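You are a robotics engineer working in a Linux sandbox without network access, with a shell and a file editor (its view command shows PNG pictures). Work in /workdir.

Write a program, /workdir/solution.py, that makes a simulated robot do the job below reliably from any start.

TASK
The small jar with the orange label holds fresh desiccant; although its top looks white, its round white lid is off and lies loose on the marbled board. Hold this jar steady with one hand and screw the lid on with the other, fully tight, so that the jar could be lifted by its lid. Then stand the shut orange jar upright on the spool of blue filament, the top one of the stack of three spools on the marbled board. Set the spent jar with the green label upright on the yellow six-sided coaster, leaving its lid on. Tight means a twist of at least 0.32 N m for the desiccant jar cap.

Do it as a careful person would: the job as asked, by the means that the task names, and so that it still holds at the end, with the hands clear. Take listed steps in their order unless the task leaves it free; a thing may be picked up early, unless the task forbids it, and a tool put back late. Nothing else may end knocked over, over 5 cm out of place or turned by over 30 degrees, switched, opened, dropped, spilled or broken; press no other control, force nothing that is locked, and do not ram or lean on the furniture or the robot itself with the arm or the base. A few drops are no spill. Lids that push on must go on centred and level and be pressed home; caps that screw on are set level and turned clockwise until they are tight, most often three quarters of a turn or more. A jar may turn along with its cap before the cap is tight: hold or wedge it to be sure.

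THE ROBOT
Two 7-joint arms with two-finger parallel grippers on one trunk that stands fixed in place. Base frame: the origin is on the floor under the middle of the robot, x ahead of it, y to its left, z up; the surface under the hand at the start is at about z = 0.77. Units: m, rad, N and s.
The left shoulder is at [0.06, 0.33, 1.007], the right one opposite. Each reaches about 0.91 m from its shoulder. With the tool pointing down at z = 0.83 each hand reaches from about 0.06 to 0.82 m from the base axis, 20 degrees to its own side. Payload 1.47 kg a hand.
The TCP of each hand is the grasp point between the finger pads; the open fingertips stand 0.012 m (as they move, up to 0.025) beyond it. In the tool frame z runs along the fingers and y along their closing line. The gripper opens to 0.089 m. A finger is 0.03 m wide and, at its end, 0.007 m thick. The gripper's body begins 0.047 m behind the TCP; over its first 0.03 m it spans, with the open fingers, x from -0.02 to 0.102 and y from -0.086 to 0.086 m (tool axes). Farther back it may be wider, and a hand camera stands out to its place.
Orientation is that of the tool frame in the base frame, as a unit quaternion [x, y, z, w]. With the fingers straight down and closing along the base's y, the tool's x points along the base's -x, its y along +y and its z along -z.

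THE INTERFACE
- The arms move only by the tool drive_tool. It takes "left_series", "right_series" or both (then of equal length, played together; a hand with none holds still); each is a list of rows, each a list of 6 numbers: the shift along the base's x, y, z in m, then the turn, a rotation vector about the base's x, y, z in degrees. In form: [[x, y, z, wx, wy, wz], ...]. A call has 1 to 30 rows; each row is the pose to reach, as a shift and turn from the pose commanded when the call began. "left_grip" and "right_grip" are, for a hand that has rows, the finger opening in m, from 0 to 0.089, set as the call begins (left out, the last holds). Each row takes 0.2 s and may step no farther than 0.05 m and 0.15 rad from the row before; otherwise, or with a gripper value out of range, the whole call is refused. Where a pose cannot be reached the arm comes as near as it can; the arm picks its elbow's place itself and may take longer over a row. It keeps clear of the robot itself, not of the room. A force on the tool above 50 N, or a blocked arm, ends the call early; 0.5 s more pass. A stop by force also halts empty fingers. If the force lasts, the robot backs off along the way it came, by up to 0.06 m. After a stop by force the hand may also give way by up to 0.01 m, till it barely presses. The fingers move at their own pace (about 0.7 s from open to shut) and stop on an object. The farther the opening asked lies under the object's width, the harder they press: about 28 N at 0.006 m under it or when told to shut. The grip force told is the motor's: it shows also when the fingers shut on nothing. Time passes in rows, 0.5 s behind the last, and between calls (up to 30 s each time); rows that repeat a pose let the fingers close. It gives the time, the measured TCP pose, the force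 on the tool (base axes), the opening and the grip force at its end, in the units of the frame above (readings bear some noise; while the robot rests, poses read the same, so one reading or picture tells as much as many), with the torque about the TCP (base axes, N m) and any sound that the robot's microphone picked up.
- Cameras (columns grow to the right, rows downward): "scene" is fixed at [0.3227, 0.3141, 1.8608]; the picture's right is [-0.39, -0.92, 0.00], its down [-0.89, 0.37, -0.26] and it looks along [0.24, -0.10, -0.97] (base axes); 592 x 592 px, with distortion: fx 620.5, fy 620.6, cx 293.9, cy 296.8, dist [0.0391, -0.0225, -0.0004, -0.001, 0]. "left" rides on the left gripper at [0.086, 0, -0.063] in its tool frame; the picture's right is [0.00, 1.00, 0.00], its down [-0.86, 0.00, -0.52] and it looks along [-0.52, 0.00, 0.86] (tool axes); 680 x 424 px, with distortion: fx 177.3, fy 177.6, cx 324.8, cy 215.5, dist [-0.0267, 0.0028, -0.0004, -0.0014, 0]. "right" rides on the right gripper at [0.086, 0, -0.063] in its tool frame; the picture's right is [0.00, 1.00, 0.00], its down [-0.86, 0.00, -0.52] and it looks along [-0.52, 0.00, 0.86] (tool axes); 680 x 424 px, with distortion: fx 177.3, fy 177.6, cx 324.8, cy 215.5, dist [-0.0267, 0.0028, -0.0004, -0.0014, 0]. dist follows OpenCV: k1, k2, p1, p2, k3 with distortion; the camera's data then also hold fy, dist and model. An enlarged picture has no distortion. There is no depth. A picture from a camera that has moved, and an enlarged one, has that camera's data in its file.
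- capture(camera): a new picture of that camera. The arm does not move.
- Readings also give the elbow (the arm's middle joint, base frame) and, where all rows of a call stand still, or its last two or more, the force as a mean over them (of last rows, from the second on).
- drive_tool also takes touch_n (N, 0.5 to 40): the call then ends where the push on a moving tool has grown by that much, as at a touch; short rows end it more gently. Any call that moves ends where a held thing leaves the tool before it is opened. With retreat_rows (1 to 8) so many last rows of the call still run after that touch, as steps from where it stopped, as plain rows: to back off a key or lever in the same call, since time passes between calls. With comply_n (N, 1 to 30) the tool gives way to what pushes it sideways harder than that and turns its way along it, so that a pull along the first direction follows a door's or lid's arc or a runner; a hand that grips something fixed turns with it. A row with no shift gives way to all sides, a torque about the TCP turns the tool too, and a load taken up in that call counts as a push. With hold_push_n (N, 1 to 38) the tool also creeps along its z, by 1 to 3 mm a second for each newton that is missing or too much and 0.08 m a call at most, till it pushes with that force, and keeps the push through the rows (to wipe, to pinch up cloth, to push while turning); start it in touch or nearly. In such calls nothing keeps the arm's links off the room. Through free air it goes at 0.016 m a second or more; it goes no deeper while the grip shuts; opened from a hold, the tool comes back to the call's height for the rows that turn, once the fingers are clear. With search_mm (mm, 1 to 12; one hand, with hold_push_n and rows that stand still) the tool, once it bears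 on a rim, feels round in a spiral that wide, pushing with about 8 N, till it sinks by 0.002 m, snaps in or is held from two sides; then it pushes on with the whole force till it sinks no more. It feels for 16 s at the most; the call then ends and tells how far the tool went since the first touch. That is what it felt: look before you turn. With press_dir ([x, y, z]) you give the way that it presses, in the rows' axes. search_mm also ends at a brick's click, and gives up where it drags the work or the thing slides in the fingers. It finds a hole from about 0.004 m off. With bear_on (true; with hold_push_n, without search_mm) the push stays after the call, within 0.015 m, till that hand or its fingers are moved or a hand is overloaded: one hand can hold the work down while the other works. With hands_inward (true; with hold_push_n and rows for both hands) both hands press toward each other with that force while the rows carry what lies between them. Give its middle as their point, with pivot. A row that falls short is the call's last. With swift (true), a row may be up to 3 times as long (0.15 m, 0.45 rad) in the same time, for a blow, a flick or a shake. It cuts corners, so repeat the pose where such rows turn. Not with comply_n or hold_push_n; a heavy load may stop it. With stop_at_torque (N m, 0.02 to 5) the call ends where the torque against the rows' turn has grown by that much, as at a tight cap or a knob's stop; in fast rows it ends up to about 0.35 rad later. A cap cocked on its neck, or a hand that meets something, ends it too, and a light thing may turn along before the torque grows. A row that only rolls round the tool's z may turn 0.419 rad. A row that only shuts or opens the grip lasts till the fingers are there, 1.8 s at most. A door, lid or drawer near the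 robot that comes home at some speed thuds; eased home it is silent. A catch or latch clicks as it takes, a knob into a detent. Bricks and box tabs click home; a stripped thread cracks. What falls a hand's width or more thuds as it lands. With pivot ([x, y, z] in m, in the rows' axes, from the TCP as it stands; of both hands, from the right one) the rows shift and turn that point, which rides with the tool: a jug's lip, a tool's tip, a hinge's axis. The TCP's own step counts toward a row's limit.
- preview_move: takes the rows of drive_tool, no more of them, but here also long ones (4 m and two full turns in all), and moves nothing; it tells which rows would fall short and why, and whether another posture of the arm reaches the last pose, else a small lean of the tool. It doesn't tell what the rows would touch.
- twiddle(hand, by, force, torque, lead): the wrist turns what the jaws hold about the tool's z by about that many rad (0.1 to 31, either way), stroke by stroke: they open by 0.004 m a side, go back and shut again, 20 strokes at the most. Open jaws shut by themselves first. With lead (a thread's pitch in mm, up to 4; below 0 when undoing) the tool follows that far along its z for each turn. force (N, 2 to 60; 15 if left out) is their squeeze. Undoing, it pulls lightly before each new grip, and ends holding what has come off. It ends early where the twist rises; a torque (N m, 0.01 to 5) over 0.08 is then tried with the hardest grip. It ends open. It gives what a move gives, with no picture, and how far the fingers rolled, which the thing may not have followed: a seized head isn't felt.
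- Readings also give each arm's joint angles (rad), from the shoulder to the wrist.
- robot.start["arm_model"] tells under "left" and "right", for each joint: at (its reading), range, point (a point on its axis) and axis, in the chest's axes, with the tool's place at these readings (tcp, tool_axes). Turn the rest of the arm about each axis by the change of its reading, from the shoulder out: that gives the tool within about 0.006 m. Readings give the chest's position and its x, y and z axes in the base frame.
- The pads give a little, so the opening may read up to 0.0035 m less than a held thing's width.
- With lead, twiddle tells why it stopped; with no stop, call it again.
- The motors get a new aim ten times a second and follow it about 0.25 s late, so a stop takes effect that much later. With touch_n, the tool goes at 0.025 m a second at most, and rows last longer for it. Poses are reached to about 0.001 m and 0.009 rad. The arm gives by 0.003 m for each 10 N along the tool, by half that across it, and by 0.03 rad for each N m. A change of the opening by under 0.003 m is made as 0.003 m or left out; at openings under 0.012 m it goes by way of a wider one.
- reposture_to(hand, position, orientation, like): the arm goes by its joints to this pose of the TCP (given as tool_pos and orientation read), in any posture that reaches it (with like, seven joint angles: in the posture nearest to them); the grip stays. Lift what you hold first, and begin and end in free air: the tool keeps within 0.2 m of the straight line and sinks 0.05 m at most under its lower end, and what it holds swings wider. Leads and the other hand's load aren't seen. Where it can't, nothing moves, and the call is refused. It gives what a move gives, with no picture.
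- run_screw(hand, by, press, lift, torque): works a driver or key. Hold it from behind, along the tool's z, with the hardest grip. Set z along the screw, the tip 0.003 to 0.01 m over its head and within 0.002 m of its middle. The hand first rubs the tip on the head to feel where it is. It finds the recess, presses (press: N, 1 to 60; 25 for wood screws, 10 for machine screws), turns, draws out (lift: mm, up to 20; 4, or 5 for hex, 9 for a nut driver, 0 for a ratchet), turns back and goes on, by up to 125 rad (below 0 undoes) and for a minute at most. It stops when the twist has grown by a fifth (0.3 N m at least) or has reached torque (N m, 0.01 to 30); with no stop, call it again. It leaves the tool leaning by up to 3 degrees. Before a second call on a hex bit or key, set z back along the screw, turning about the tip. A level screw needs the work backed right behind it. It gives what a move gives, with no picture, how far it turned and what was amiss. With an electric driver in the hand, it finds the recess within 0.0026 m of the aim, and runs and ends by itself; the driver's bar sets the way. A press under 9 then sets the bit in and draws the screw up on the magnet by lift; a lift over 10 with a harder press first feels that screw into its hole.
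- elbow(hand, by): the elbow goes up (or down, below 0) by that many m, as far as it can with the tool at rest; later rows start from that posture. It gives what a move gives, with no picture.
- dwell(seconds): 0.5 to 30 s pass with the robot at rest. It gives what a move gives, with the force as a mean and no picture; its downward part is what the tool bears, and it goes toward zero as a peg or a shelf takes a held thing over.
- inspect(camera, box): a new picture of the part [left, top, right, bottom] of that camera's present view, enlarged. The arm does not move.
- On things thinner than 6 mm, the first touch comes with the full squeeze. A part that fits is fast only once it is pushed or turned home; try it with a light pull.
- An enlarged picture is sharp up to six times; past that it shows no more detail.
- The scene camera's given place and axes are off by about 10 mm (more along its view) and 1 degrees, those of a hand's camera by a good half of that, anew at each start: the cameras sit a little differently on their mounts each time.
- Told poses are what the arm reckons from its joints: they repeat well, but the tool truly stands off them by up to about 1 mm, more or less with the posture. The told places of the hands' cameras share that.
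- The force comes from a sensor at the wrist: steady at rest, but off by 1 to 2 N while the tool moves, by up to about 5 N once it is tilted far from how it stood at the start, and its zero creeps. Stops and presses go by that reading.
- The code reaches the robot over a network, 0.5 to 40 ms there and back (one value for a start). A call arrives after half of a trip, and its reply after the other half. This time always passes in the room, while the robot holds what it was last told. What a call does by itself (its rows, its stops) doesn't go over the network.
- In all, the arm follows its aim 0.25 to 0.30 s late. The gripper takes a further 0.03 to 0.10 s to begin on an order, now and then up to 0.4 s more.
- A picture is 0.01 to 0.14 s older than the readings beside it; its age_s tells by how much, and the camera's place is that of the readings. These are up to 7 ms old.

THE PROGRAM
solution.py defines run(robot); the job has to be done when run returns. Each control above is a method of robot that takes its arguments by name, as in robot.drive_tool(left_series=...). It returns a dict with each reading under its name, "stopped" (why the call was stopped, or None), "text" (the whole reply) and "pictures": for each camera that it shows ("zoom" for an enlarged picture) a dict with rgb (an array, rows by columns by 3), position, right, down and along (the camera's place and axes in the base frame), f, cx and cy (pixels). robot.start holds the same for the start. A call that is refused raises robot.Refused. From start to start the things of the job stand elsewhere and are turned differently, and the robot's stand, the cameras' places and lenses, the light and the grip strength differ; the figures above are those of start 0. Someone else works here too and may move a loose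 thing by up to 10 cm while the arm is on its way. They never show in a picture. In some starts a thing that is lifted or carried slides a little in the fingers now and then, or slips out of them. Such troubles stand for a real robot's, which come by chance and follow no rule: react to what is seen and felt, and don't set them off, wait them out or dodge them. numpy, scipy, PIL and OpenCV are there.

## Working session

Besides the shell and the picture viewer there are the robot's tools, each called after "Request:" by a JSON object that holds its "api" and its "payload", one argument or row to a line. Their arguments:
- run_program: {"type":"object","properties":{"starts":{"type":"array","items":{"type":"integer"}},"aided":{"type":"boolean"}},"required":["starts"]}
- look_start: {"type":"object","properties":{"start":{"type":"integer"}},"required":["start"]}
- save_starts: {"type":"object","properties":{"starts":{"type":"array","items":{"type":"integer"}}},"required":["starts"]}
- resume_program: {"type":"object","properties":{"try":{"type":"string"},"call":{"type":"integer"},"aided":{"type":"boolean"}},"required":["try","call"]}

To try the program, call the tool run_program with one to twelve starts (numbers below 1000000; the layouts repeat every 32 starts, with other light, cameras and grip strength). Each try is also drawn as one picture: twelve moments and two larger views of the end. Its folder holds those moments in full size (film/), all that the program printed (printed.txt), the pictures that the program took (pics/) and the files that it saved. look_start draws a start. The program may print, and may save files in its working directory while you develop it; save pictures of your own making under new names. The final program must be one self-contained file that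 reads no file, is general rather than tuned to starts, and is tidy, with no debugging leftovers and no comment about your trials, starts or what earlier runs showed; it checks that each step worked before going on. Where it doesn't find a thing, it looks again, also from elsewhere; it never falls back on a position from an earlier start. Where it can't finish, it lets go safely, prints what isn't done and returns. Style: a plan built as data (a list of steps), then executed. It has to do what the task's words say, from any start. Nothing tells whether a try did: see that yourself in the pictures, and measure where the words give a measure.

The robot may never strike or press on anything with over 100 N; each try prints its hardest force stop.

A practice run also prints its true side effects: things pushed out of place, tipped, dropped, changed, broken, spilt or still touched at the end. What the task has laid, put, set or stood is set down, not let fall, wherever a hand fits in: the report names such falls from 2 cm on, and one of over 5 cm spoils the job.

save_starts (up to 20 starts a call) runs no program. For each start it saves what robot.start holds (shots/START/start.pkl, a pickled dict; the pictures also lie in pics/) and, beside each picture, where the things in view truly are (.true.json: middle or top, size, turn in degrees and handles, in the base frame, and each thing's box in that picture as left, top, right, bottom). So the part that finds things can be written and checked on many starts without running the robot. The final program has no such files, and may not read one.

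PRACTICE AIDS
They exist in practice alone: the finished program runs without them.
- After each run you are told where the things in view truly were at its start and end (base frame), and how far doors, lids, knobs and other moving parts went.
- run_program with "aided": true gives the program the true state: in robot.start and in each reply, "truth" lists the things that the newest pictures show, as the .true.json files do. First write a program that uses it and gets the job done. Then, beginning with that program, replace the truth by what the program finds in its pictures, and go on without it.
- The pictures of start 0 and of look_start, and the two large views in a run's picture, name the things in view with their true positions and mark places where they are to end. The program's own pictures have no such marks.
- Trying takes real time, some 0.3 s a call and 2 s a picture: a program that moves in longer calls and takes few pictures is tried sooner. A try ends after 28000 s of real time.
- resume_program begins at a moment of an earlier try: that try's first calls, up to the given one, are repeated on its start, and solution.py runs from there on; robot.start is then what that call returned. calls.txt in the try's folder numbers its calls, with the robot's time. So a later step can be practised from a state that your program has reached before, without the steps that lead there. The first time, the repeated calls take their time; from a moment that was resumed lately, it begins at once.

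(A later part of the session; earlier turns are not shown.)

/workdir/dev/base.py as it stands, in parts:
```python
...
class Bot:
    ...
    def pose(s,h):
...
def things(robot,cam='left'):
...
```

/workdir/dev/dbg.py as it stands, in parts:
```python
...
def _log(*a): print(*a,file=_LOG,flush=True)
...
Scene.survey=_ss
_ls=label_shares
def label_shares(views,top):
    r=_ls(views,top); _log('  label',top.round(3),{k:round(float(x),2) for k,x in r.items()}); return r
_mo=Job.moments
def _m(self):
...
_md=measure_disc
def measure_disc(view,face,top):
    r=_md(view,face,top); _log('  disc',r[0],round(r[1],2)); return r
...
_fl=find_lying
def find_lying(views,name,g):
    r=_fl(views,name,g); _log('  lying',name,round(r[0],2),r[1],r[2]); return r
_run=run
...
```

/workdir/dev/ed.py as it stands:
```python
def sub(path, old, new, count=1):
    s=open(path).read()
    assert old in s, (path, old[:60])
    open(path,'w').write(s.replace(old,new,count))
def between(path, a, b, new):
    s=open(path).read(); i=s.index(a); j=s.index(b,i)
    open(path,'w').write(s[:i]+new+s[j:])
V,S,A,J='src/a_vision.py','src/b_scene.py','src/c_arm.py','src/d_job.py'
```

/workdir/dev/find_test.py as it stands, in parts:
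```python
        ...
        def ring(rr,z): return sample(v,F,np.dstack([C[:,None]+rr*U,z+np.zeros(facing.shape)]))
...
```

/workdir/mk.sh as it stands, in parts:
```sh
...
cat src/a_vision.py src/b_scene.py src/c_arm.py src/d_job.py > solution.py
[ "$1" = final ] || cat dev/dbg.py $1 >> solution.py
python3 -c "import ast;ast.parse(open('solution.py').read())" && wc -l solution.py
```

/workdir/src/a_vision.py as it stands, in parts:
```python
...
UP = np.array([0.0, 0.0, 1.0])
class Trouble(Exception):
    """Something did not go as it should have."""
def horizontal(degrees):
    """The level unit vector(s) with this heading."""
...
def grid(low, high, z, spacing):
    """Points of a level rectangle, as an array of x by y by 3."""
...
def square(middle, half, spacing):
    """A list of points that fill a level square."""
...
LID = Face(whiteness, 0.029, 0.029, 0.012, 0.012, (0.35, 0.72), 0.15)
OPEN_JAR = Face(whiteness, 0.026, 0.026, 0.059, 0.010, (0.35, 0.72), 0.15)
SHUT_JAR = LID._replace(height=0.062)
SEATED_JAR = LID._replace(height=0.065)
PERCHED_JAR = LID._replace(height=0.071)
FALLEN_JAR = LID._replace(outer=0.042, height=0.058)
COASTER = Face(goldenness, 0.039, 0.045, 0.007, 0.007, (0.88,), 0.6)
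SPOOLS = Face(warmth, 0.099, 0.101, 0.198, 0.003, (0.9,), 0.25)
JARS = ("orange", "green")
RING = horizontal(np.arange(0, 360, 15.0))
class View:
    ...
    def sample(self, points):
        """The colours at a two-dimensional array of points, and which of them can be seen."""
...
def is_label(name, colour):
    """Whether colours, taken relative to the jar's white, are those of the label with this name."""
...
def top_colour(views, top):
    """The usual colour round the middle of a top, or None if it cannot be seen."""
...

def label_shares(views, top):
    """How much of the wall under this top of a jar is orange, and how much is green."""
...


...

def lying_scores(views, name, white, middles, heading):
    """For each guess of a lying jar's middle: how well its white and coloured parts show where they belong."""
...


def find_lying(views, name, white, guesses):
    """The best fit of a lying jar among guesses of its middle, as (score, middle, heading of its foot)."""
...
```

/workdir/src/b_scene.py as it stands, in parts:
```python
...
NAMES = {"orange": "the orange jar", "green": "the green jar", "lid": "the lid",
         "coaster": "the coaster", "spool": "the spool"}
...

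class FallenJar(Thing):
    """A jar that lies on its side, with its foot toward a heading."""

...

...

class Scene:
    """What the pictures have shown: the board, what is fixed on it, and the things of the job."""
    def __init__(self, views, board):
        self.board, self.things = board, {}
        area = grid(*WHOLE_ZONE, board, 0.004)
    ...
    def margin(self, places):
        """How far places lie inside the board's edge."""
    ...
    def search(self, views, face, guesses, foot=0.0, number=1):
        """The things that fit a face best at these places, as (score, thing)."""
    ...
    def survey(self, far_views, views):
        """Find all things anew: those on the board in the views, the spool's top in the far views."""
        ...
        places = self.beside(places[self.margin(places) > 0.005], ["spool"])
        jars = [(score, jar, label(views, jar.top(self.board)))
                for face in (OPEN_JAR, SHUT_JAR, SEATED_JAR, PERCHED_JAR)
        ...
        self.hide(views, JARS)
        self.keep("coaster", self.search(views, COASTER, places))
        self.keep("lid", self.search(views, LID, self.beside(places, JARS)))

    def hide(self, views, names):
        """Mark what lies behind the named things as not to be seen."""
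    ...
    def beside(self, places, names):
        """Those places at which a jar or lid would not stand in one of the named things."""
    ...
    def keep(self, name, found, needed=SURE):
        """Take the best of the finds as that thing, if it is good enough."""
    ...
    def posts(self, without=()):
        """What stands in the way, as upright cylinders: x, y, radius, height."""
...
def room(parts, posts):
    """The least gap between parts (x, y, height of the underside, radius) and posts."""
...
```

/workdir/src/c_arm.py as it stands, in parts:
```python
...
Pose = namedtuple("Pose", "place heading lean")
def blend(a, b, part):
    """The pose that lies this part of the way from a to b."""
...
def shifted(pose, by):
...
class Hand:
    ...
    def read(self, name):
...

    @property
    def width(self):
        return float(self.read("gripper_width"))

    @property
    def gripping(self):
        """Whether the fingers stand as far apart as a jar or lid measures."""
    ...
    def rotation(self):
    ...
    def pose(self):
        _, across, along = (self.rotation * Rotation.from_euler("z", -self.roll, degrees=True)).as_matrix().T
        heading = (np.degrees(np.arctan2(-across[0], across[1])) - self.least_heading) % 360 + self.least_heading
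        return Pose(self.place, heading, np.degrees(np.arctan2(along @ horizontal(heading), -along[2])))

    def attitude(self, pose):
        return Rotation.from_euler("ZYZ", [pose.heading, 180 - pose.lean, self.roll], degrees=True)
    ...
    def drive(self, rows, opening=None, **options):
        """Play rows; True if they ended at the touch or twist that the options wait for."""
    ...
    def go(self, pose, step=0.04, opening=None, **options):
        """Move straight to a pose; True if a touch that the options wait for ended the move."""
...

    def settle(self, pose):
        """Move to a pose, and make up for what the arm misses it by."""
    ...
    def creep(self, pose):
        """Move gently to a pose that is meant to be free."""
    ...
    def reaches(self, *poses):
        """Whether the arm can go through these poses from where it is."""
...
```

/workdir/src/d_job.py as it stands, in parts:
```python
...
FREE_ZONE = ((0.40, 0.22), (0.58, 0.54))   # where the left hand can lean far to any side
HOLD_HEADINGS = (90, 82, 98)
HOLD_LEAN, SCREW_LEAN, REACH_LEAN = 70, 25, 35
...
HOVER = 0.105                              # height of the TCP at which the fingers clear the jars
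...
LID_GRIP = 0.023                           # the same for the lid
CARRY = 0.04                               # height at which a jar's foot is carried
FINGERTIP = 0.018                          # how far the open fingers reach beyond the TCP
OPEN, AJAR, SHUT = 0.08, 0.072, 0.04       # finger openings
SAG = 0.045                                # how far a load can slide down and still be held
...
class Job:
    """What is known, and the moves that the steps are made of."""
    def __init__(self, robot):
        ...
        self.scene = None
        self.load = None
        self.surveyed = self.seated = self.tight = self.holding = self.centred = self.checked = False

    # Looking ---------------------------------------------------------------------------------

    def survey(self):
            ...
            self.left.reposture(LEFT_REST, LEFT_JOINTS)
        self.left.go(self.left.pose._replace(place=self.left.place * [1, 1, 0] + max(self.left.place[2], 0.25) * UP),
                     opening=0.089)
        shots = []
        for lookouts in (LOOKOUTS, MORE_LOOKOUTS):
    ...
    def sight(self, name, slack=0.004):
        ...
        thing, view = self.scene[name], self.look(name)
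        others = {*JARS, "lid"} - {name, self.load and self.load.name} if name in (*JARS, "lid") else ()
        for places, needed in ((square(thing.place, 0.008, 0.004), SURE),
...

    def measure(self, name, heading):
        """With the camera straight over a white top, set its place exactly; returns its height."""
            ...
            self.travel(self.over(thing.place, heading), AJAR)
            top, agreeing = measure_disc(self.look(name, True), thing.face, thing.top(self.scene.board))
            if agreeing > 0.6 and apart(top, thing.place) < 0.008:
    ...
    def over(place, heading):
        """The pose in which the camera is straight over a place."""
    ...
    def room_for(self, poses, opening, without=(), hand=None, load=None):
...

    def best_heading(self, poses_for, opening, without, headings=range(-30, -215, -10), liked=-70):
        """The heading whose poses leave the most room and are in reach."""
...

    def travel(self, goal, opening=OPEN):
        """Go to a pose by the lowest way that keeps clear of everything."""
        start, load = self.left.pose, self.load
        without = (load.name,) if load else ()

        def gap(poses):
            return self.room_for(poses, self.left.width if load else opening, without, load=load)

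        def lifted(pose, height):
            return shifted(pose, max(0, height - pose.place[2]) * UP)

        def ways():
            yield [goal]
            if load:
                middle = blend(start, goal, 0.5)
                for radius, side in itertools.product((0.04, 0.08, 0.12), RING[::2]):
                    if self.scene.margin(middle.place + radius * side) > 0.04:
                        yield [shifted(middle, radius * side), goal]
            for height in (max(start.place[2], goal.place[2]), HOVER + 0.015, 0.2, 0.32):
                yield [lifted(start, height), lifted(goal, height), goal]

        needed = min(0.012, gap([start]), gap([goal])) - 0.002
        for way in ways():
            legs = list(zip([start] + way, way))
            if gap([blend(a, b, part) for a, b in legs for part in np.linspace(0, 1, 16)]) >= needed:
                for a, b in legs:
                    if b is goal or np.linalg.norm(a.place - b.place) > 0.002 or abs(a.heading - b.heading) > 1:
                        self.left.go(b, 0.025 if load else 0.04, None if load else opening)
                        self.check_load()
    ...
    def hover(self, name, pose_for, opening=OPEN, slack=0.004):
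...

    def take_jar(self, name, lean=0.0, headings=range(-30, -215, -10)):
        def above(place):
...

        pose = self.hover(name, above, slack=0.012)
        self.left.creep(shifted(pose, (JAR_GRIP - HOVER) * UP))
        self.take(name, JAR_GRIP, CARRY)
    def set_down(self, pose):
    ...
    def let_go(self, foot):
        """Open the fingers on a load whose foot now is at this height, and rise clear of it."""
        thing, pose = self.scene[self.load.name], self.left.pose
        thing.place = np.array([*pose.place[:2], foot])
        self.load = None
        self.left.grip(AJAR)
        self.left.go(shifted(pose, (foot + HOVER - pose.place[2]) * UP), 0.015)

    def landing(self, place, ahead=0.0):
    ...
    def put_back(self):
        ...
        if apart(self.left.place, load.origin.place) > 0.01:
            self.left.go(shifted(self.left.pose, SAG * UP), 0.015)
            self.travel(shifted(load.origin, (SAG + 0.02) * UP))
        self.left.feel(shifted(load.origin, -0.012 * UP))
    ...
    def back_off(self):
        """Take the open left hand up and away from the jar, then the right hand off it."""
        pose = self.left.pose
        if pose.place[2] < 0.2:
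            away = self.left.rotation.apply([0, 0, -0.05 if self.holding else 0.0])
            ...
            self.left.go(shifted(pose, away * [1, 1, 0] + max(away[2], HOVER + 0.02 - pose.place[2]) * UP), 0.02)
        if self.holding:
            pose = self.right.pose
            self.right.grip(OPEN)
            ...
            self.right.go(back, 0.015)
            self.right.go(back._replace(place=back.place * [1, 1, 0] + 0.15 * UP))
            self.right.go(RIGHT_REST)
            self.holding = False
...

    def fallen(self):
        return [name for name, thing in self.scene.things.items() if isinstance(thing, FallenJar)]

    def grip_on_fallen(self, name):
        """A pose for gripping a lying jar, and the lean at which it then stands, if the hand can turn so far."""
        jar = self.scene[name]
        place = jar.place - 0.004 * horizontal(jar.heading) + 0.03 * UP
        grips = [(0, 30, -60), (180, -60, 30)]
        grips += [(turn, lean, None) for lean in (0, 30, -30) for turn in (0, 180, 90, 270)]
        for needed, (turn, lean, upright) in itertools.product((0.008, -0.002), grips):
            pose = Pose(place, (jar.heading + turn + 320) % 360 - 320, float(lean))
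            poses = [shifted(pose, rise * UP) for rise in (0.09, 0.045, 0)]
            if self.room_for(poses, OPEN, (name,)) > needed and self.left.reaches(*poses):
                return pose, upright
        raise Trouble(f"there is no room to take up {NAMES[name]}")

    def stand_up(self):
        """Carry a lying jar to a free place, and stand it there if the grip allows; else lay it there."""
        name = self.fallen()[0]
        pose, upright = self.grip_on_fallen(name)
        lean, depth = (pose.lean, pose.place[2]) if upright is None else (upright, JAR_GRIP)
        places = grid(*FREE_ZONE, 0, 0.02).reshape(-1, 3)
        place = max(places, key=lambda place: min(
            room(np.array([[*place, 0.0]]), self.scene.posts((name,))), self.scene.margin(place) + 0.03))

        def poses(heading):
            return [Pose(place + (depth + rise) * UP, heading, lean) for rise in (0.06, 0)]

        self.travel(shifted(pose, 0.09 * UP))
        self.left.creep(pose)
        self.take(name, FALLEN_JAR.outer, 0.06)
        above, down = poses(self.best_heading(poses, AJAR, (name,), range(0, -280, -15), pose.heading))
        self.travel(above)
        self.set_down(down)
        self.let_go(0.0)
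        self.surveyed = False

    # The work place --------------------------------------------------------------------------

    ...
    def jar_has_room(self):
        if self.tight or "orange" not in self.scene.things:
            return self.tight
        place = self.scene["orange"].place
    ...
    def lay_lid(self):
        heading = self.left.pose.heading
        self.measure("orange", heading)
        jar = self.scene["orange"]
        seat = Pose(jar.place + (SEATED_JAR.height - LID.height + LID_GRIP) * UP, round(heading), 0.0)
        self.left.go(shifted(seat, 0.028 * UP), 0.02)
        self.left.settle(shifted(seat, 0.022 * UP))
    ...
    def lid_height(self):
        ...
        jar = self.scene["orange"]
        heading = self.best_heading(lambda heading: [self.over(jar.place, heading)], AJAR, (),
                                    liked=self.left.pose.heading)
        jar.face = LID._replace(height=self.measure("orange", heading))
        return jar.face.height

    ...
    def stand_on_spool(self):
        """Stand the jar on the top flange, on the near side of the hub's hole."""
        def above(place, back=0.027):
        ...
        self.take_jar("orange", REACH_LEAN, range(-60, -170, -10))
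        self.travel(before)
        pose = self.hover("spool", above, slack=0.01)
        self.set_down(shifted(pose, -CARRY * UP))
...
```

```bash
cd /workdir; cat > /tmp/e.py <<'EOF'
exec(open('dev/ed.py').read())
# ---- vision
between(V,'def label_shares','def lying_scores','''def label_shares(views, top, drops):
    """How much of the wall, at these drops under a jar's top, is orange, and how much is green."""
    walls = []
    for view in views:
        toward = (view.origin - top) * [1, 1, 0]
        facing = RING[RING @ toward > 0.045]
        white = top_colour([view], top)
        if len(facing) and white is not None:
            colours, seen = view.sample(top + 0.028 * facing - drops[:, None, None] * UP)
            walls.extend(colours[seen] - white)
    return {name: is_label(name, np.reshape(walls, (-1, 3))).sum() / max(len(walls), 40) for name in JARS}


def label(views, top):
    """The colour of the label on the jar with this top, or None."""
    shares = label_shares(views, top, np.linspace(0.02, 0.05, 7))
    colour = max(shares, key=shares.get)
    return colour if shares[colour] > 0.03 else None


def stands_on_lid(views, name, top, height):
    """Whether a jar's label comes nearer to its top than to its foot."""
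    upper, lower = (label_shares(views, top, height - level - np.linspace(-0.001, 0.001, 3))[name]
                    for level in (0.055, 0.007))
    return upper > lower + 0.2


''')
# ---- scene
between(S,'class FallenJar','class Scene','''# A way to take up a jar that has fallen over: where the TCP grips it, with which heading and
# lean, and the lean and height of the TCP with which it is then set down in a free place.
Grip = namedtuple("Grip", "place heading lean last_lean last_height")


class LyingJar(Thing):
    """A jar that lies on its side, with its foot toward a heading."""

    def __init__(self, place, heading):
        super().__init__(LYING_JAR, place)
        self.heading = heading

    def corners(self, board):
        spokes = RING[:, :1] * horizontal(self.heading + 90) + RING[:, 1:2] * UP
        rim = self.place + (board + LID.outer) * UP + LID.outer * spokes
        return np.array([rim + end * SHUT_JAR.height / 2 * horizontal(self.heading) for end in (-1, 1)])

    def grips(self):
        """First those that stand it up, then those that only move it."""
        place = self.place - 0.004 * horizontal(self.heading) + 0.03 * UP
        return [Grip(place, self.heading, 30, -60, 0.035), Grip(place, self.heading + 180, -60, 30, 0.035),
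                *(Grip(place, self.heading + turn, lean, lean, 0.03)
                  for lean in (0, 30, -30) for turn in (0, 180, 90, 270))]


class UpturnedJar(Thing):
    """A jar that stands on its lid."""

    def grips(self):
        """First those that lay it on its side, then those that only move it."""
        return [Grip(self.place + 0.03 * UP, heading, lean, last_lean, 0.03)
                for lean, last_lean in ((30, -60), (0, 0), (30, 30)) for heading in range(-30, -390, -30)]


''')
sub(V,'FALLEN_JAR =','LYING_JAR =')
sub(S,'self.board, self.things = board, {}','self.board, self.things, self.white = board, {}, None')
between(S,'        jars = [(score, jar, label(views','        self.keep("coaster"','''        self.find_standing_jars(views, places)
        if "spool" in self.things:
            on_spool = square(self["spool"].place, 0.075, 0.004)
            on_spool = on_spool[np.linalg.norm(on_spool - self["spool"].place, axis=1) < 0.075]
            self.keep("orange", self.search(far_views, SHUT_JAR, on_spool, SPOOLS.height), 0.7)
        self.hide(views, ["spool", *JARS])
        self.find_lying_jars(views, self.beside(places, JARS))
        self.hide(views, JARS)
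''')
sub(S,'    def hide(self, views, names):','''    def find_standing_jars(self, views, places):
        """Find the white tops that have a label under them; the first one tells what white looks like."""
        found = [(score, jar, label(views, jar.top(self.board)))
                 for face in (OPEN_JAR, SHUT_JAR, SEATED_JAR, PERCHED_JAR)
                 for score, jar in self.search(views, face, places, number=2)]
        self.keep("orange", [(score, jar) for score, jar, colour in found if colour == "orange"], 0.5)
        self.keep("green", [(score, jar) for score, jar, colour in found
                            if colour == "green" and jar.face in (SHUT_JAR, SEATED_JAR)], 0.5)
        for name in [name for name in JARS if name in self.things]:
            top = self[name].top(self.board)
            if self.white is None:
                self.white = top_colour(views, top)
            if stands_on_lid(views, name, top, self[name].face.height):
                self.keep(name, self.search(views, SHUT_JAR, square(self[name].place, 0.012, 0.004)))
                self.things[name] = UpturnedJar(SHUT_JAR, self[name].place)

    def find_lying_jars(self, views, places):
        """Look for the jars that were not seen standing."""
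        for name in [name for name in JARS if name not in self.things and self.white is not None]:
            score, middle, heading = find_lying(views, name, self.white, places[::5] + (self.board + LID.outer) * UP)
            self.keep(name, [(score, LyingJar(middle * [1, 1, 0], heading))], 0.35)

    def hide(self, views, names):''')
# ---- arm
sub(A,'    def settle(self, pose):','''    def rise(self, height, step=0.04, opening=None):
        """Move straight up to a height, or as near to it as the arm comes."""
        lift = max(height - self.place[2], 0.0)
        count = int(lift / step) + 1
        self.drive([[0, 0, lift * min(1, (k + 1) / count), 0, 0, 0] for k in range(count + 1)], opening)

    def settle(self, pose):''')
# ---- job
sub(J,'OPEN, AJAR, SHUT = 0.08, 0.072, 0.04       # finger openings','WIDE, OPEN, AJAR, SHUT = 0.089, 0.08, 0.072, 0.04   # finger openings')
sub(J,'''        self.left.go(self.left.pose._replace(place=self.left.place * [1, 1, 0] + max(self.left.place[2], 0.25) * UP),
                     opening=0.089)
''','''        self.left.rise(0.25, opening=WIDE)
''')
sub(J,'        self.load = None\n        self.surveyed =','        self.load = None\n        self.missed_grips = []\n        self.surveyed =')
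between(J,'    def measure(self','            top, agreeing','''    def measure(self, name, liked):
        """With the camera straight over a white top, set its place exactly; returns its height."""
        for _ in range(3):
            thing = self.scene[name]
            heading = self.best_heading(lambda heading: [self.over(thing.place, heading)], AJAR,
                                        self.held, (liked, *HEADINGS), liked)
            self.travel(self.over(thing.place, heading), AJAR)
''')
sub(J,'headings=range(-30, -215, -10), liked=-70','headings=HEADINGS, liked=-70')
sub(J,'lean=0.0, headings=range(-30, -215, -10))','lean=0.0, headings=HEADINGS)')
sub(J,'HOLD_HEADINGS = (90, 82, 98)','HEADINGS = range(-30, -215, -10)           # those that the left hand takes with ease\nHOLD_HEADINGS = (90, 82, 98)')
sub(J,'    # Looking -----','''    @property
    def held(self):
        """The names of what the left hand holds."""
        return (self.load.name,) if self.load else ()

    # Looking -----''')
sub(J,'{name, self.load and self.load.name} if','{name, *self.held} if')
between(J,'    def travel(self','        needed = min(','''    def travel(self, goal, opening=OPEN):
        """Go to a pose by the lowest way that keeps clear of everything."""
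        start, load = self.left.pose, self.load

        def gap(poses):
            return self.room_for(poses, self.left.width if load else opening, self.held, load=load)

        def ends(height):
            return [shifted(pose, (height - pose.place[2]) * UP) for pose in (start, goal)]

        def ways():
            low, high = sorted([start.place[2], goal.place[2]])
            if load:
                first, last = ends(low)
                middle = blend(first, last, 0.5)
                yield [first, last, goal]
                for radius, side in itertools.product((0.04, 0.08, 0.12), RING[::2]):
                    if self.scene.margin(middle.place + radius * side) > 0.04:
                        yield [first, shifted(middle, radius * side), last, goal]
            yield [goal]
            for height in (high, HOVER + 0.015, 0.2, 0.32):
                yield [*ends(max(height, high)), goal]

        if gap([goal]) < -0.005:
            raise Trouble("there is no room for the hand")
''')
sub(J,'''                    if b is goal or np.linalg.norm(a.place - b.place) > 0.002 or abs(a.heading - b.heading) > 1:
''','''                    if np.linalg.norm(a.place - b.place) > 0.002 or max(abs(np.subtract(a[1:], b[1:]))) > 1:
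''')
EOF
python3 /tmp/e.py; grep -n "def travel" -A42 src/d_job.py
```

```text
142:    def travel(self, goal, opening=OPEN):
143-        """Go to a pose by the lowest way that keeps clear of everything."""
144-        start, load = self.left.pose, self.load
145-
146-        def gap(poses):
147-            return self.room_for(poses, self.left.width if load else opening, self.held, load=load)
148-
149-        def ends(height):
150-            return [shifted(pose, (height - pose.place[2]) * UP) for pose in (start, goal)]
151-
152-        def ways():
153-            low, high = sorted([start.place[2], goal.place[2]])
154-            if load:
155-                first, last = ends(low)
156-                middle = blend(first, last, 0.5)
157-                yield [first, last, goal]
158-                for radius, side in itertools.product((0.04, 0.08, 0.12), RING[::2]):
159-                    if self.scene.margin(middle.place + radius * side) > 0.04:
160-                        yield [first, shifted(middle, radius * side), last, goal]
161-            yield [goal]
162-            for height in (high, HOVER + 0.015, 0.2, 0.32):
163-                yield [*ends(max(height, high)), goal]
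164-
165-        if gap([goal]) < -0.005:
166-            raise Trouble("there is no room for the hand")
167-        needed = min(0.012, gap([start]), gap([goal])) - 0.002
168-        for way in ways():
169-            legs = list(zip([start] + way, way))
170-            if gap([blend(a, b, part) for a, b in legs for part in np.linspace(0, 1, 16)]) >= needed:
171-                for a, b in legs:
172-                    if np.linalg.norm(a.place - b.place) > 0.002 or max(abs(np.subtract(a[1:], b[1:]))) > 1:
173-                        self.left.go(b, 0.025 if load else 0.04, None if load else opening)
174-                        self.check_load()
175-                return
176-        raise Trouble("there is no free way for the hand")
177-
178-    def hover(self, name, pose_for, opening=OPEN, slack=0.004):
179-        """Go to a pose that depends on a thing's place, following the thing if it has been moved."""
180-        for _ in range(4):
181-            pose = pose_for(self.scene[name].place)
182-            self.travel(pose, opening)
183-            if self.sight(name, slack):
184-                return pose
```

```bash
cd /workdir; cat > dev/mv.py <<'EOF'
import sys,re,glob,ast
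import numpy as np
for f in sorted(sum([glob.glob(f'runs/{p}_*/log.txt') for p in sys.argv[1:]],[])):
    last=None; step=''; sub=''; hold=False
    for l in open(f):
        if l.startswith('> ') and l.split()[1] in('survey','move_jar_to_work_place','set_lid','screw_lid','stand_on_spool','set_on_coaster','stand_up'): step=l.split()[1]
        if l.startswith('> take'): hold=True
        m=re.match(r'  #(\d+) cap (\[.*)',l)
        if m:
            T=ast.literal_eval(m[2]); 
            if last is None: last={}
            for kind in ('jar','ter','cap'):
                P=[np.array(t[1]) for t in T if t[0]==kind]
                old=last.get(kind,[])
                for p in P:
                    if old and min(np.linalg.norm(p-q) for q in old)>15 and p[2]<820 and not hold and (kind!='cap' or p[2]<800) and len(old)>=(1 if kind=='ter' else 2): print(f[5:-8],m[1],step,kind,p,[q.tolist() for q in old][-3:])
                    if not old or min(np.linalg.norm(p-q) for q in old)>5: old=old+[p]
                last[kind]=old
            if l and hold and released: hold=False
        if l.startswith(('> let_go','> recover')): released=True
        if l.startswith('> take'): released=False
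EOF
python3 dev/mv.py 015 016 | cut -c1-170 | head -40
```

```text
015_start18 18 move_jar_to_work_place jar [418 382 815] [[344, 365, 815], [450, 470, 815]]
015_start23 18 move_jar_to_work_place jar [359 318 815] [[343, 409, 815], [500, 470, 815]]
016_start28 18 move_jar_to_work_place jar [405 356 815] [[352, 328, 815], [500, 470, 815]]
```

```bash
cd /workdir; cat > /tmp/e.py <<'EOF'
exec(open('dev/ed.py').read())
between(J,'        def ends(height):','        if gap([goal]) < -0.005','''        def lifted(pose, height):
            return shifted(pose, max(0, height - pose.place[2]) * UP)

        def ways():
            yield [goal]
            if load:
                middle = blend(start, goal, 0.5)
                for radius, side in itertools.product((0.04, 0.08, 0.12), RING[::2]):
                    if self.scene.margin(middle.place + radius * side) > 0.04:
                        yield [shifted(middle, radius * side), goal]
            for height in (max(start.place[2], goal.place[2]), HOVER + 0.015, 0.2, 0.32):
                yield [lifted(start, height), lifted(goal, height), goal]

''')
sub(J,"if np.linalg.norm(a.place - b.place) > 0.002 or max(abs(np.subtract(a[1:], b[1:]))) > 1:","if b is goal or np.linalg.norm(a.place - b.place) > 0.002 or abs(a.heading - b.heading) > 1:")
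sub(J,'''        self.left.go(shifted(pose, (foot + HOVER - pose.place[2]) * UP), 0.015)
''','''        self.left.rise(foot + HOVER, 0.015)
''')
sub(J,'''        thing, pose = self.scene[self.load.name], self.left.pose
        thing.place = np.array([*pose.place[:2], foot])
''','''        self.scene[self.load.name].place = np.array([*self.left.place[:2], foot])
''')
sub(J,'''            self.left.go(shifted(self.left.pose, SAG * UP), 0.015)
''','''            self.left.rise(self.left.place[2] + SAG, 0.015)
''')
between(J,'        pose = self.left.pose\n        if pose.place[2] < 0.2:','        if self.holding:\n            pose = self.right.pose','''        if self.holding and self.left.place[2] < HOVER:
            self.left.go(shifted(self.left.pose, self.left.rotation.apply([0, 0, -0.05])), 0.015)
        self.left.rise(HOVER + 0.02, 0.02)
''')
sub(J,'''            self.right.go(back._replace(place=back.place * [1, 1, 0] + 0.15 * UP))
''','''            self.right.rise(0.15)
''')
between(J,'    def fallen(self):','    # The work place','''    def fallen(self):
        return [name for name, thing in self.scene.things.items() if isinstance(thing, (LyingJar, UpturnedJar))]

    def best_grip(self, name):
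        """The first grip on a fallen jar that has room, is in reach and has not just missed; and its pose."""
        for needed, (number, grip) in itertools.product((0.008, -0.002), enumerate(self.scene[name].grips())):
            pose = Pose(grip.place, self.left.wound(grip.heading), float(grip.lean))
            poses = [shifted(pose, rise * UP) for rise in (0.09, 0.045, 0)]
            if (number not in self.missed_grips and self.room_for(poses, WIDE, (name,)) > needed
                    and self.left.reaches(*poses)):
                self.missed_grips.append(number)
                return grip, pose
        raise Trouble(f"there is no room to take up {NAMES[name]}")

    def stand_up(self):
        """Carry a fallen jar to a free place, turning it toward upright as far as the grip allows."""
        name = self.fallen()[0]
        grip, pose = self.best_grip(name)
        place = max(grid(*FREE_ZONE, 0, 0.02).reshape(-1, 3), key=lambda place: min(
            room(np.array([[*place, 0.0]]), self.scene.posts((name,))), self.scene.margin(place) + 0.03))

        def poses(heading):
            return [Pose(place + (grip.last_height + rise) * UP, heading, grip.last_lean) for rise in (0.06, 0)]

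        self.travel(shifted(pose, 0.09 * UP), WIDE)
        self.left.creep(pose)
        self.take(name, LYING_JAR.outer, 0.06)
        self.missed_grips.clear()
        above, down = poses(self.best_heading(poses, AJAR, (name,), range(0, -280, -15), pose.heading))
        self.travel(above)
        self.set_down(down)
        self.let_go(0.0)
        self.surveyed = False

''')
sub(J,'''        heading = self.left.pose.heading
        self.measure("orange", heading)
        jar = self.scene["orange"]
        seat = Pose(jar.place + (SEATED_JAR.height - LID.height + LID_GRIP) * UP, round(heading), 0.0)
''','''        self.measure("orange", round(self.left.pose.heading))
        jar = self.scene["orange"]
        seat = Pose(jar.place + (SEATED_JAR.height - LID.height + LID_GRIP) * UP, round(self.left.pose.heading), 0.0)
''')
sub(J,'''        heading = self.best_heading(lambda heading: [self.over(jar.place, heading)], AJAR, (),
                                    liked=self.left.pose.heading)
        jar.face = LID._replace(height=self.measure("orange", heading))
''','''        jar.face = LID._replace(height=self.measure("orange", self.left.pose.heading))
''')
sub(J,'''        self.travel(before)
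''','''        self.travel(shifted(before, (CARRY - SPOOLS.height) * UP))
        self.travel(before)
''')
sub(J,'"""Stand the jar on the top flange, on the near side of the hub\'s hole."""','"""Carry the jar low to the stack, lift it, and stand it on the top flange beside the hub\'s hole."""')
sub(A,'''        heading = (np.degrees(np.arctan2(-across[0], across[1])) - self.least_heading) % 360 + self.least_heading
''','''        heading = self.wound(np.degrees(np.arctan2(-across[0], across[1])))
''')
sub(A,'    def attitude(self, pose):','''    def wound(self, heading):
        """The same heading, within the one turn that this wrist makes."""
        return (heading - self.least_heading) % 360 + self.least_heading

    def attitude(self, pose):''')
sub('dev/dbg.py','grip_on_fallen','best_grip')
sub('dev/dbg.py','''def label_shares(views,top):
    r=_ls(views,top); _log('  label',top.round(3),''','''def label_shares(views,top,drops):
    r=_ls(views,top,drops); _log('  label',top.round(3),drops[0].round(3),''')
sub('dev/dbg.py','''def find_lying(views,name,g):
    r=_fl(views,name,g)''','''def find_lying(views,name,w,g):
    r=_fl(views,name,w,g)''')
EOF
python3 /tmp/e.py; grep -n "def back_off" -A18 src/d_job.py; cat dev/st1.py
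```

```text
262:    def back_off(self):
263-        """Take the open left hand up and away from the jar, then the right hand off it."""
264-        if self.holding and self.left.place[2] < HOVER:
265-            self.left.go(shifted(self.left.pose, self.left.rotation.apply([0, 0, -0.05])), 0.015)
266-        self.left.rise(HOVER + 0.02, 0.02)
267-        if self.holding:
268-            pose = self.right.pose
269-            self.right.grip(OPEN)
270-            back = shifted(pose, -0.08 * horizontal(pose.heading) + 0.015 * UP)
271-            self.right.go(back, 0.015)
272-            self.right.rise(0.15)
273-            self.right.go(RIGHT_REST)
274-            self.holding = False
275-
276-    # A jar that has fallen over --------------------------------------------------------------
277-
278-    def fallen(self):
279-        return [name for name, thing in self.scene.things.items() if isinstance(thing, (LyingJar, UpturnedJar))]
280-
import re,glob,sys,ast
for f in sorted(sum([glob.glob(f'runs/{p}*/log.txt') for p in sys.argv[1:]],[])):
    L=open(f).read().split('\n'); out=[]
    for i,l in enumerate(L):
        if l.startswith('things'):
            j=max(k for k in range(i) if L[k].startswith('  search h0.198'))
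            finds=[]; labs=[]
            for x in L[j:i]:
                m=re.match(r'  search h(0.059|0.062|0.065|0.071) (.*)',x)
                if m and len(ast.literal_eval(m[2]))>1: finds+=[(float(m[1]),*s) for s in ast.literal_eval(m[2])]
                m=re.match(r'  label .* (\{.*\})',x)
                if m: labs.append(ast.literal_eval(m[1]))
            r=''
            for c in('orange','green'):
                g=[(fd[1],lb[c],fd[0]) for fd,lb in zip(finds,labs) if lb[c]>0.03 and lb[c]==max(lb.values()) and (c=='orange' or fd[0] in(0.062,0.065))]
                r+=' %s %.2f/%.2f'%(c[0],*max(g)[:2]) if g else ' %s -'%c[0]
            out.append(r)
    print(f[5:-8],' |'.join(out))
```

```bash
cd /workdir; cat > /tmp/e.py <<'EOF'
exec(open('dev/ed.py').read())
sub(J,'''        pose = self.hover(name, above, slack=0.012)
''','''        if name in self.fallen():
            raise Trouble(f"{NAMES[name]} is not upright")
        pose = self.hover(name, above, slack=0.012)
''')
sub(J,'''        if self.tight or "orange" not in self.scene.things:
''','''        if self.tight or "orange" not in self.scene.things or "orange" in self.fallen():
''')
EOF
python3 /tmp/e.py
cat > dev/v13.py <<'EOF'
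import sys; __name__='m'
exec(open('dev/v8.py').read())
_s=stands_on_lid; LOG=[]
def stands_on_lid(views,name,top,height):
    LOG.append((name[0],*[round(float(label_shares(views, top, height - level - np.linspace(-0.001, 0.001, 3))[name]),2) for level in (0.055,0.007)])); return _s(views,name,top,height)
_f=find_lying
def find_lying(*a):
    r=_f(*a); LOG.append(('L'+a[1][0],round(float(r[0]),2))); return r
scenes={}
for f in sys.argv[1:]:
    d=f.split('/')[0]
    if d not in scenes:
        V,S=load(f'runs/{d}/survey1.pkl'); scenes[d]=Scene(V,S['board'])
        if not f.endswith('survey1'): scenes[d].survey(V[:1],V[1:])
    sc=scenes[d]; LOG.clear(); V,S=load(f'runs/{f}.pkl'); t=time.time(); sc.survey(V[:1],V[1:])
    print(f,'%.0fs'%(time.time()-t),{n:(type(t).__name__[:2],*(t.place*1000).round().astype(int).tolist(),getattr(t,'heading',t.face.height)) for n,t in sc.things.items() if n in JARS},[n for n in sc.things if n not in JARS],LOG,flush=True)
EOF
python3 dev/v13.py 016_start35/survey4 018_start17/survey1 018_start17/survey4 018_start26/survey4 018_start28/survey5 018_start22/survey2 018_start23/survey2 018_start29/survey2 018_start29/survey3 018_start29/survey6 | sed 's/np.float64//g' | cut -c1-250
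```

```text
016_start35/survey4 9s {'green': ('Th', 499, 418, 0, 0.062), 'orange': ('Ly', 643, 340, 0, (136.0))} ['spool', 'coaster'] [('g', 0.0, 0.25), ('Lo', 0.83)]
018_start17/survey1 5s {'orange': ('Up', 374, 365, 0, 0.062), 'green': ('Th', 500, 419, 0, 0.062)} ['spool', 'coaster', 'lid'] [('o', 0.3, 0.02), ('g', 0.0, 0.28)]
018_start17/survey4 13s {'orange': ('Ly', 581, 335, 0, (112.0)), 'green': ('Ly', 555, 259, 0, (348.0))} ['spool', 'coaster'] [('Lo', 0.68), ('Lg', 0.5)]
018_start26/survey4 13s {'orange': ('Ly', 655, 480, 0, (88.0)), 'green': ('Ly', 517, 546, 0, (106.0))} ['spool', 'coaster'] [('Lo', 0.65), ('Lg', 0.7)]
018_start28/survey5 12s {'orange': ('Th', 481, 222, 0, 0.062)} ['spool', 'coaster'] [('o', 0.0, 0.54), ('Lg', 0.25)]
018_start22/survey2 8s {'green': ('Th', 549, 421, 0, 0.062), 'orange': ('Ly', 562, 353, 0, (50.0))} ['spool', 'coaster'] [('g', 0.0, 0.21), ('Lo', 0.8)]
018_start23/survey2 10s {'green': ('Th', 501, 469, 0, 0.062), 'orange': ('Ly', 690, 380, 0, (120.0))} ['spool', 'coaster'] [('g', 0.0, 0.44), ('Lo', 0.84)]
018_start29/survey2 5s {'orange': ('Th', 741, 497, 0, 0.059), 'green': ('Th', 499, 421, 0, 0.062)} ['spool', 'coaster'] [('o', 0.1, 0.3), ('g', 0.0, 0.31)]
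018_start29/survey3 9s {'orange': ('Th', 741, 496, 0, 0.059), 'green': ('Th', 500, 421, 0, 0.062)} ['spool', 'coaster'] [('o', 0.06, 0.38), ('g', 0.0, 0.38)]
018_start29/survey6 9s {'orange': ('Th', 740, 497, 0, 0.059), 'green': ('Ly', 483, 298, 0, (344.0))} ['spool', 'coaster'] [('o', 0.06, 0.28), ('Lg', 0.64)]
```

```bash
cd /workdir; cat > /tmp/e.py <<'EOF'
exec(open('dev/ed.py').read())
between(V,'def label_shares','def measure_disc','''def label(views, top):
    """The colour of the label on the jar with this top, or None."""
    walls = []
    for view in views:
        facing = RING[RING @ (view.origin - top) > 0.045]
        white = top_colour([view], top)
        if len(facing) and white is not None:
            colours, seen = view.sample(top + 0.028 * facing - np.linspace(0.02, 0.05, 7)[:, None, None] * UP)
            walls.extend(colours[seen] - white)
    shares = {name: is_label(name, np.reshape(walls, (-1, 3))).sum() / max(len(walls), 40) for name in JARS}
    colour = max(shares, key=shares.get)
    return colour if shares[colour] > 0.03 else None


def jar_scores(views, name, white, middles, heading, tilt=90):
    """For each guess of a jar's middle: how well its white and coloured parts show where they belong.

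    The jar is tilted by so many degrees, with its foot swung toward the heading.
    """
    spokes = RING[::2]
    rings = [("end", 0.031 * end, 0.024, end * UP + 0 * spokes) for end in (-1, 1)]
    rings += [("lid", height, 0.029, spokes) for height in (0.029, 0.025, 0.021)]
    rings += [("label", height, 0.028, spokes) for height in (0.015, 0.009, -0.026)]
    rings += [("past the foot", -0.036, 0.028, 0.7 * (spokes + UP))]
    turn = Rotation.from_euler("ZY", [heading, -tilt], degrees=True)
    parts = np.repeat([ring[0] for ring in rings], len(spokes))
    points = turn.apply(np.vstack([height * UP + radius * spokes for _, height, radius, _ in rings]))
    normals = turn.apply(np.vstack([ring[3] for ring in rings]))
    good, count = np.zeros((2, len(middles), len(points)))
    for view in views:
        colours, seen = view.sample(middles[:, None] + points)
        toward = view.origin - middles
        seen &= toward @ normals.T > 0.35 * np.linalg.norm(toward, axis=1, keepdims=True)
        colours -= white
        pale = np.exp(-(np.diff(colours, axis=-1) ** 2).sum(-1) / 0.2 ** 2) * (colours.min(-1) > -1.0)
        good += seen * np.where(parts == "label", is_label(name, colours), pale)
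        count += seen
    share = {part: good[:, parts == part].sum(1) / np.maximum(count[:, parts == part].sum(1), 10)
             for part in set(parts)}
    return share["end"] * share["lid"] * share["label"] * (1 - 0.5 * share["past the foot"])


def find_lying(views, name, white, guesses):
    """The best fit of a lying jar among guesses of its middle, as (score, middle, heading of its foot)."""
    def best(middles, headings):
        scores = np.array([jar_scores(views, name, white, middles, heading) for heading in headings])
        turn, place = np.unravel_index(scores.argmax(), scores.shape)
        return scores.max(), middles[place], headings[turn]

    _, middle, _ = best(guesses, np.arange(0, 360, 30.0))
    _, middle, heading = best(square(middle, 0.021, 0.003), np.arange(0, 360, 10.0))
    return best(square(middle, 0.004, 0.001), heading + np.arange(-10, 11, 2.0))


''')
between(S,'            top = self[name].top(self.board)','    def find_lying_jars','''            if self.white is None:
                self.white = top_colour(views, self[name].top(self.board))
            middles = square(self[name].place + (self.board + SHUT_JAR.height / 2) * UP, 0.01, 0.002)
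            upright, upturned = (jar_scores(views, name, self.white, middles, 0, tilt) for tilt in (0, 180))
            if upturned.max() > upright.max() + 0.1:
                self.things[name] = UpturnedJar(SHUT_JAR, middles[upturned.argmax()] * [1, 1, 0])

''')
s=open('dev/dbg.py').read(); i=s.index('_ls=label_shares'); j=s.index('_mo=Job.moments')
s=s[:i]+'''_js=jar_scores
def jar_scores(views,name,white,middles,heading,tilt=90):
    r=_js(views,name,white,middles,heading,tilt)
    if tilt!=90: _log('  tilt',name,tilt,round(r.max(),2))
    return r
'''+s[j:]
open('dev/dbg.py','w').write(s)
s=open('dev/v13.py').read(); i=s.index('_s=stands_on_lid'); j=s.index('_f=find_lying')
s=s[:i]+'''LOG=[]; _js=jar_scores
def jar_scores(views,name,white,middles,heading,tilt=90):
    r=_js(views,name,white,middles,heading,tilt)
    if tilt!=90: LOG.append((name[0]+str(tilt),round(float(r.max()),2)))
    return r
'''+s[j:]
open('dev/v13.py','w').write(s)
EOF
python3 /tmp/e.py
(python3 dev/v13.py 016_start35/survey4 018_start17/survey4 018_start29/survey2 018_start29/survey3 018_start29/survey6 $(cd runs; ls 016_*/survey[12].pkl | sed 's/.pkl//') > /tmp/a.txt &
python3 dev/v13.py $(cd runs; ls 015_*/survey[12].pkl 018_*/survey1.pkl| sed 's/.pkl//') > /tmp/b.txt; wait); cat /tmp/a.txt /tmp/b.txt | sed -e 's/np.float64//g' -e "s/[]['(),]//g" -e 's/orange/O/;s/green/G/;s/_start/_/;s/survey//;s/spool coaster/sc/' | cut -c1-150
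```

```text
016_35/4 10s {G: Th 499 418 0 0.062 O: Ly 643 340 0 136.0} sc g0 0.37 g180 0.23 Lo 0.83
018_17/4 13s {O: Ly 581 335 0 112.0 G: Ly 555 259 0 348.0} sc Lo 0.68 Lg 0.5
018_29/2 5s {O: Up 735 497 0 0.062 G: Th 499 421 0 0.062} sc o0 0.3 o180 0.66 g0 0.4 g180 0.27
018_29/3 8s {O: Up 733 496 0 0.062 G: Th 500 421 0 0.062} sc o0 0.31 o180 0.67 g0 0.44 g180 0.2
018_29/6 8s {O: Up 732 495 0 0.062 G: Ly 483 298 0 344.0} sc o0 0.33 o180 0.61 Lg 0.64
016_16/1 5s {O: Th 447 332 0 0.059 G: Th 500 421 0 0.062} sc lid o0 0.22 o180 0.16 g0 0.37 g180 0.25
016_16/2 5s {G: Th 466 555 0 0.065 O: Th 784 388 198 0.062} sc g0 0.44 g180 0.12
016_17/1 5s {O: Th 374 364 0 0.059 G: Th 500 419 0 0.062} sc lid o0 0.33 o180 0.26 g0 0.39 g180 0.24
016_17/2 5s {G: Th 393 551 0 0.065 O: Th 788 386 198 0.062} sc g0 0.37 g180 0.1
016_19/1 5s {O: Th 426 271 0 0.059 G: Th 550 419 0 0.062} sc lid o0 0.32 o180 0.18 g0 0.48 g180 0.19
016_19/2 5s {O: Th 425 270 0 0.062 G: Th 550 419 0 0.062} sc o0 0.35 o180 0.18 g0 0.41 g180 0.19
016_26/1 5s {O: Th 480 316 0 0.059 G: Th 501 421 0 0.062} sc lid o0 0.3 o180 0.12 g0 0.5 g180 0.27
016_26/2 5s {G: Th 590 325 0 0.065 O: Th 790 388 198 0.062} sc g0 0.45 g180 0.1
016_28/1 4s {O: Th 353 328 0 0.059 G: Th 500 471 0 0.062} sc lid o0 0.43 o180 0.23 g0 0.35 g180 0.27
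016_28/2 4s {O: Th 390 326 0 0.062 G: Th 500 471 0 0.062} sc o0 0.32 o180 0.33 g0 0.35 g180 0.26
016_29/1 6s {O: Th 378 328 0 0.059 G: Th 499 421 0 0.062} sc lid o0 0.28 o180 0.16 g0 0.41 g180 0.23
016_29/2 5s {G: Th 480 553 0 0.065 O: Th 785 389 198 0.062} sc g0 0.38 g180 0.09
016_3/1 5s {O: Th 415 330 0 0.059 G: Th 500 420 0 0.062} sc lid o0 0.34 o180 0.13 g0 0.43 g180 0.27
016_3/2 5s {O: Th 650 339 0 0.062 G: Th 499 420 0 0.062} sc o0 0.51 o180 0.33 g0 0.37 g180 0.28
016_31/1 5s {O: Th 343 282 0 0.059 G: Th 499 419 0 0.062} sc lid o0 0.3 o180 0.24 g0 0.46 g180 0.22
016_31/2 5s {G: Th 499 419 0 0.062 O: Th 783 380 198 0.062} sc g0 0.4 g180 0.25
016_32/1 5s {O: Th 408 364 0 0.059 G: Th 501 420 0 0.062} sc lid o0 0.29 o180 0.15 g0 0.43 g180 0.24
016_32/2 5s {O: Th 409 321 0 0.062 G: Th 501 421 0 0.062} sc o0 0.29 o180 0.15 g0 0.46 g180 0.23
016_33/1 6s {O: Th 371 283 0 0.059 G: Th 500 421 0 0.062} sc lid o0 0.37 o180 0.18 g0 0.48 g180 0.25
016_33/2 6s {G: Th 480 590 0 0.065 O: Th 786 388 198 0.062} sc g0 0.47 g180 0.09
016_34/1 6s {O: Th 405 291 0 0.059 G: Th 500 419 0 0.062} sc lid o0 0.41 o180 0.21 g0 0.4 g180 0.22
016_34/2 6s {O: Th 429 297 0 0.062 G: Th 500 419 0 0.062} sc o0 0.3 o180 0.24 g0 0.38 g180 0.25
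016_35/1 6s {O: Th 415 327 0 0.059 G: Th 500 418 0 0.062} sc lid o0 0.3 o180 0.14 g0 0.4 g180 0.22
016_35/2 5s {O: Th 412 326 0 0.062 G: Th 500 418 0 0.062} sc o0 0.28 o180 0.15 g0 0.36 g180 0.25
015_16/1 5s {O: Th 447 331 0 0.059 G: Th 500 421 0 0.062} sc lid o0 0.22 o180 0.18 g0 0.4 g180 0.26
015_16/2 5s {G: Th 498 429 0 0.062 O: Th 782 389 198 0.062} sc g0 0.46 g180 0.25
015_17/1 7s {O: Th 374 365 0 0.059 G: Th 500 419 0 0.062} sc lid o0 0.31 o180 0.29 g0 0.4 g180 0.21
015_17/2 6s {O: Th 373 365 0 0.065 G: Th 500 419 0 0.062} sc o0 0.35 o180 0.31 g0 0.37 g180 0.24
015_18/1 10s {O: Th 344 364 0 0.059 G: Th 450 469 0 0.062} sc lid o0 0.37 o180 0.24 g0 0.4 g180 0.26
015_18/2 6s {G: Th 421 563 0 0.065 O: Th 737 434 198 0.062} sc g0 0.27 g180 0.08
015_19/1 5s {O: Th 426 271 0 0.059 G: Th 550 419 0 0.062} sc lid o0 0.32 o180 0.2 g0 0.46 g180 0.2
015_19/2 5s {O: Th 446 283 0 0.062 G: Th 550 419 0 0.062} sc o0 0.25 o180 0.16 g0 0.41 g180 0.2
015_20/1 5s {O: Th 427 294 0 0.059 G: Th 499 420 0 0.062} sc lid o0 0.21 o180 0.15 g0 0.4 g180 0.23
015_20/2 6s {G: Th 547 574 0 0.065 O: Th 785 387 198 0.062} sc g0 0.45 g180 0.08
015_21/1 5s {O: Th 402 341 0 0.059 G: Th 551 471 0 0.062} sc lid o0 0.26 o180 0.23 g0 0.45 g180 0.2
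015_21/2 5s {G: Th 606 349 0 0.065 O: Th 840 435 198 0.062} sc g0 0.45 g180 0.1
015_22/1 4s {O: Th 397 282 0 0.059 G: Th 550 420 0 0.062} sc lid o0 0.36 o180 0.31 g0 0.44 g180 0.2
015_22/2 4s {G: Th 468 532 0 0.065 O: Th 836 387 198 0.062} sc g0 0.35 g180 0.1
015_23/1 5s {O: Th 344 409 0 0.059 G: Th 501 469 0 0.062} sc lid o0 0.4 o180 0.2 g0 0.39 g180 0.27
015_23/2 5s {G: Th 390 542 0 0.065 O: Th 791 434 198 0.062} sc g0 0.25 g180 0.09
015_24/1 4s {O: Th 498 278 0 0.059 G: Th 549 420 0 0.062} sc lid o0 0.24 o180 0.16 g0 0.51 g180 0.24
015_24/2 5s {G: Th 609 299 0 0.065 O: Th 832 389 198 0.062} sc g0 0.44 g180 0.09
015_25/1 5s {O: Th 351 358 0 0.059 G: Th 500 420 0 0.062} sc lid o0 0.41 o180 0.11 g0 0.41 g180 0.24
015_25/2 5s {G: Th 616 483 0 0.065 O: Th 787 388 198 0.062} sc g0 0.41 g180 0.09
015_27/1 6s {O: Th 422 360 0 0.059 G: Th 449 469 0 0.062} sc lid o0 0.26 o180 0.13 g0 0.29 g180 0.25
015_27/2 6s {G: Th 299 584 0 0.065 O: Th 734 435 198 0.062} sc g0 0.35 g180 0.02
015_30/1 6s {O: Th 356 431 0 0.059 G: Th 450 469 0 0.062} sc lid o0 0.31 o180 0.33 g0 0.36 g180 0.26
015_30/2 6s {G: Th 521 353 0 0.065 O: Th 737 434 198 0.062} sc g0 0.27 g180 0.1
018_17/1 5s {O: Th 374 365 0 0.059 G: Th 500 419 0 0.062} sc lid o0 0.32 o180 0.26 g0 0.4 g180 0.22
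018_22/1 5s {O: Th 397 283 0 0.059 G: Th 550 420 0 0.062} sc lid o0 0.38 o180 0.34 g0 0.39 g180 0.19
018_23/1 6s {O: Th 344 409 0 0.059 G: Th 501 469 0 0.062} sc lid o0 0.4 o180 0.2 g0 0.39 g180 0.26
018_26/1 5s {O: Th 480 316 0 0.059 G: Th 502 421 0 0.062} sc lid o0 0.29 o180 0.12 g0 0.5 g180 0.23
018_28/1 5s {O: Th 353 328 0 0.059 G: Th 500 470 0 0.062} sc lid o0 0.42 o180 0.22 g0 0.37 g180 0.26
018_29/1 5s {O: Th 379 328 0 0.059 G: Th 500 421 0 0.062} sc lid o0 0.28 o180 0.15 g0 0.4 g180 0.23
```

```bash
cd /workdir; python3 - <<'EOF'
exec(open('dev/ed.py').read())
sub(S,'if upturned.max() > upright.max() + 0.1:','if upturned.max() > max(upright.max() + 0.1, 0.48):')
EOF
cat > /tmp/t.py <<'EOF'
import sys; __name__='m'
exec(open('dev/v8.py').read())
V,S=load('runs/018_start28/survey1.pkl'); sc=Scene(V,S['board']); sc.survey(V[:1],V[1:])
V,S=load('runs/018_start28/survey5.pkl'); V=V[1:]
m=np.array([0.336,0.283,sc.board+0.029])
print(sc.margin(m), max((jar_scores(V,'green',sc.white,square(m,0.006,0.002),h).max(),h) for h in range(130,160,4)))
for d in (0.005,0.01): print(jar_scores(V,'green',sc.white,m+d*RING[::3],135))
EOF
python3 /tmp/t.py
```

```text
0.0 (np.float64(0.4736518230818905), 142)
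[0.166 0.242 0.264 0.294 0.32  0.353 0.196 0.146]
[0.082 0.149 0.217 0.133 0.153 0.303 0.143 0.066]
```

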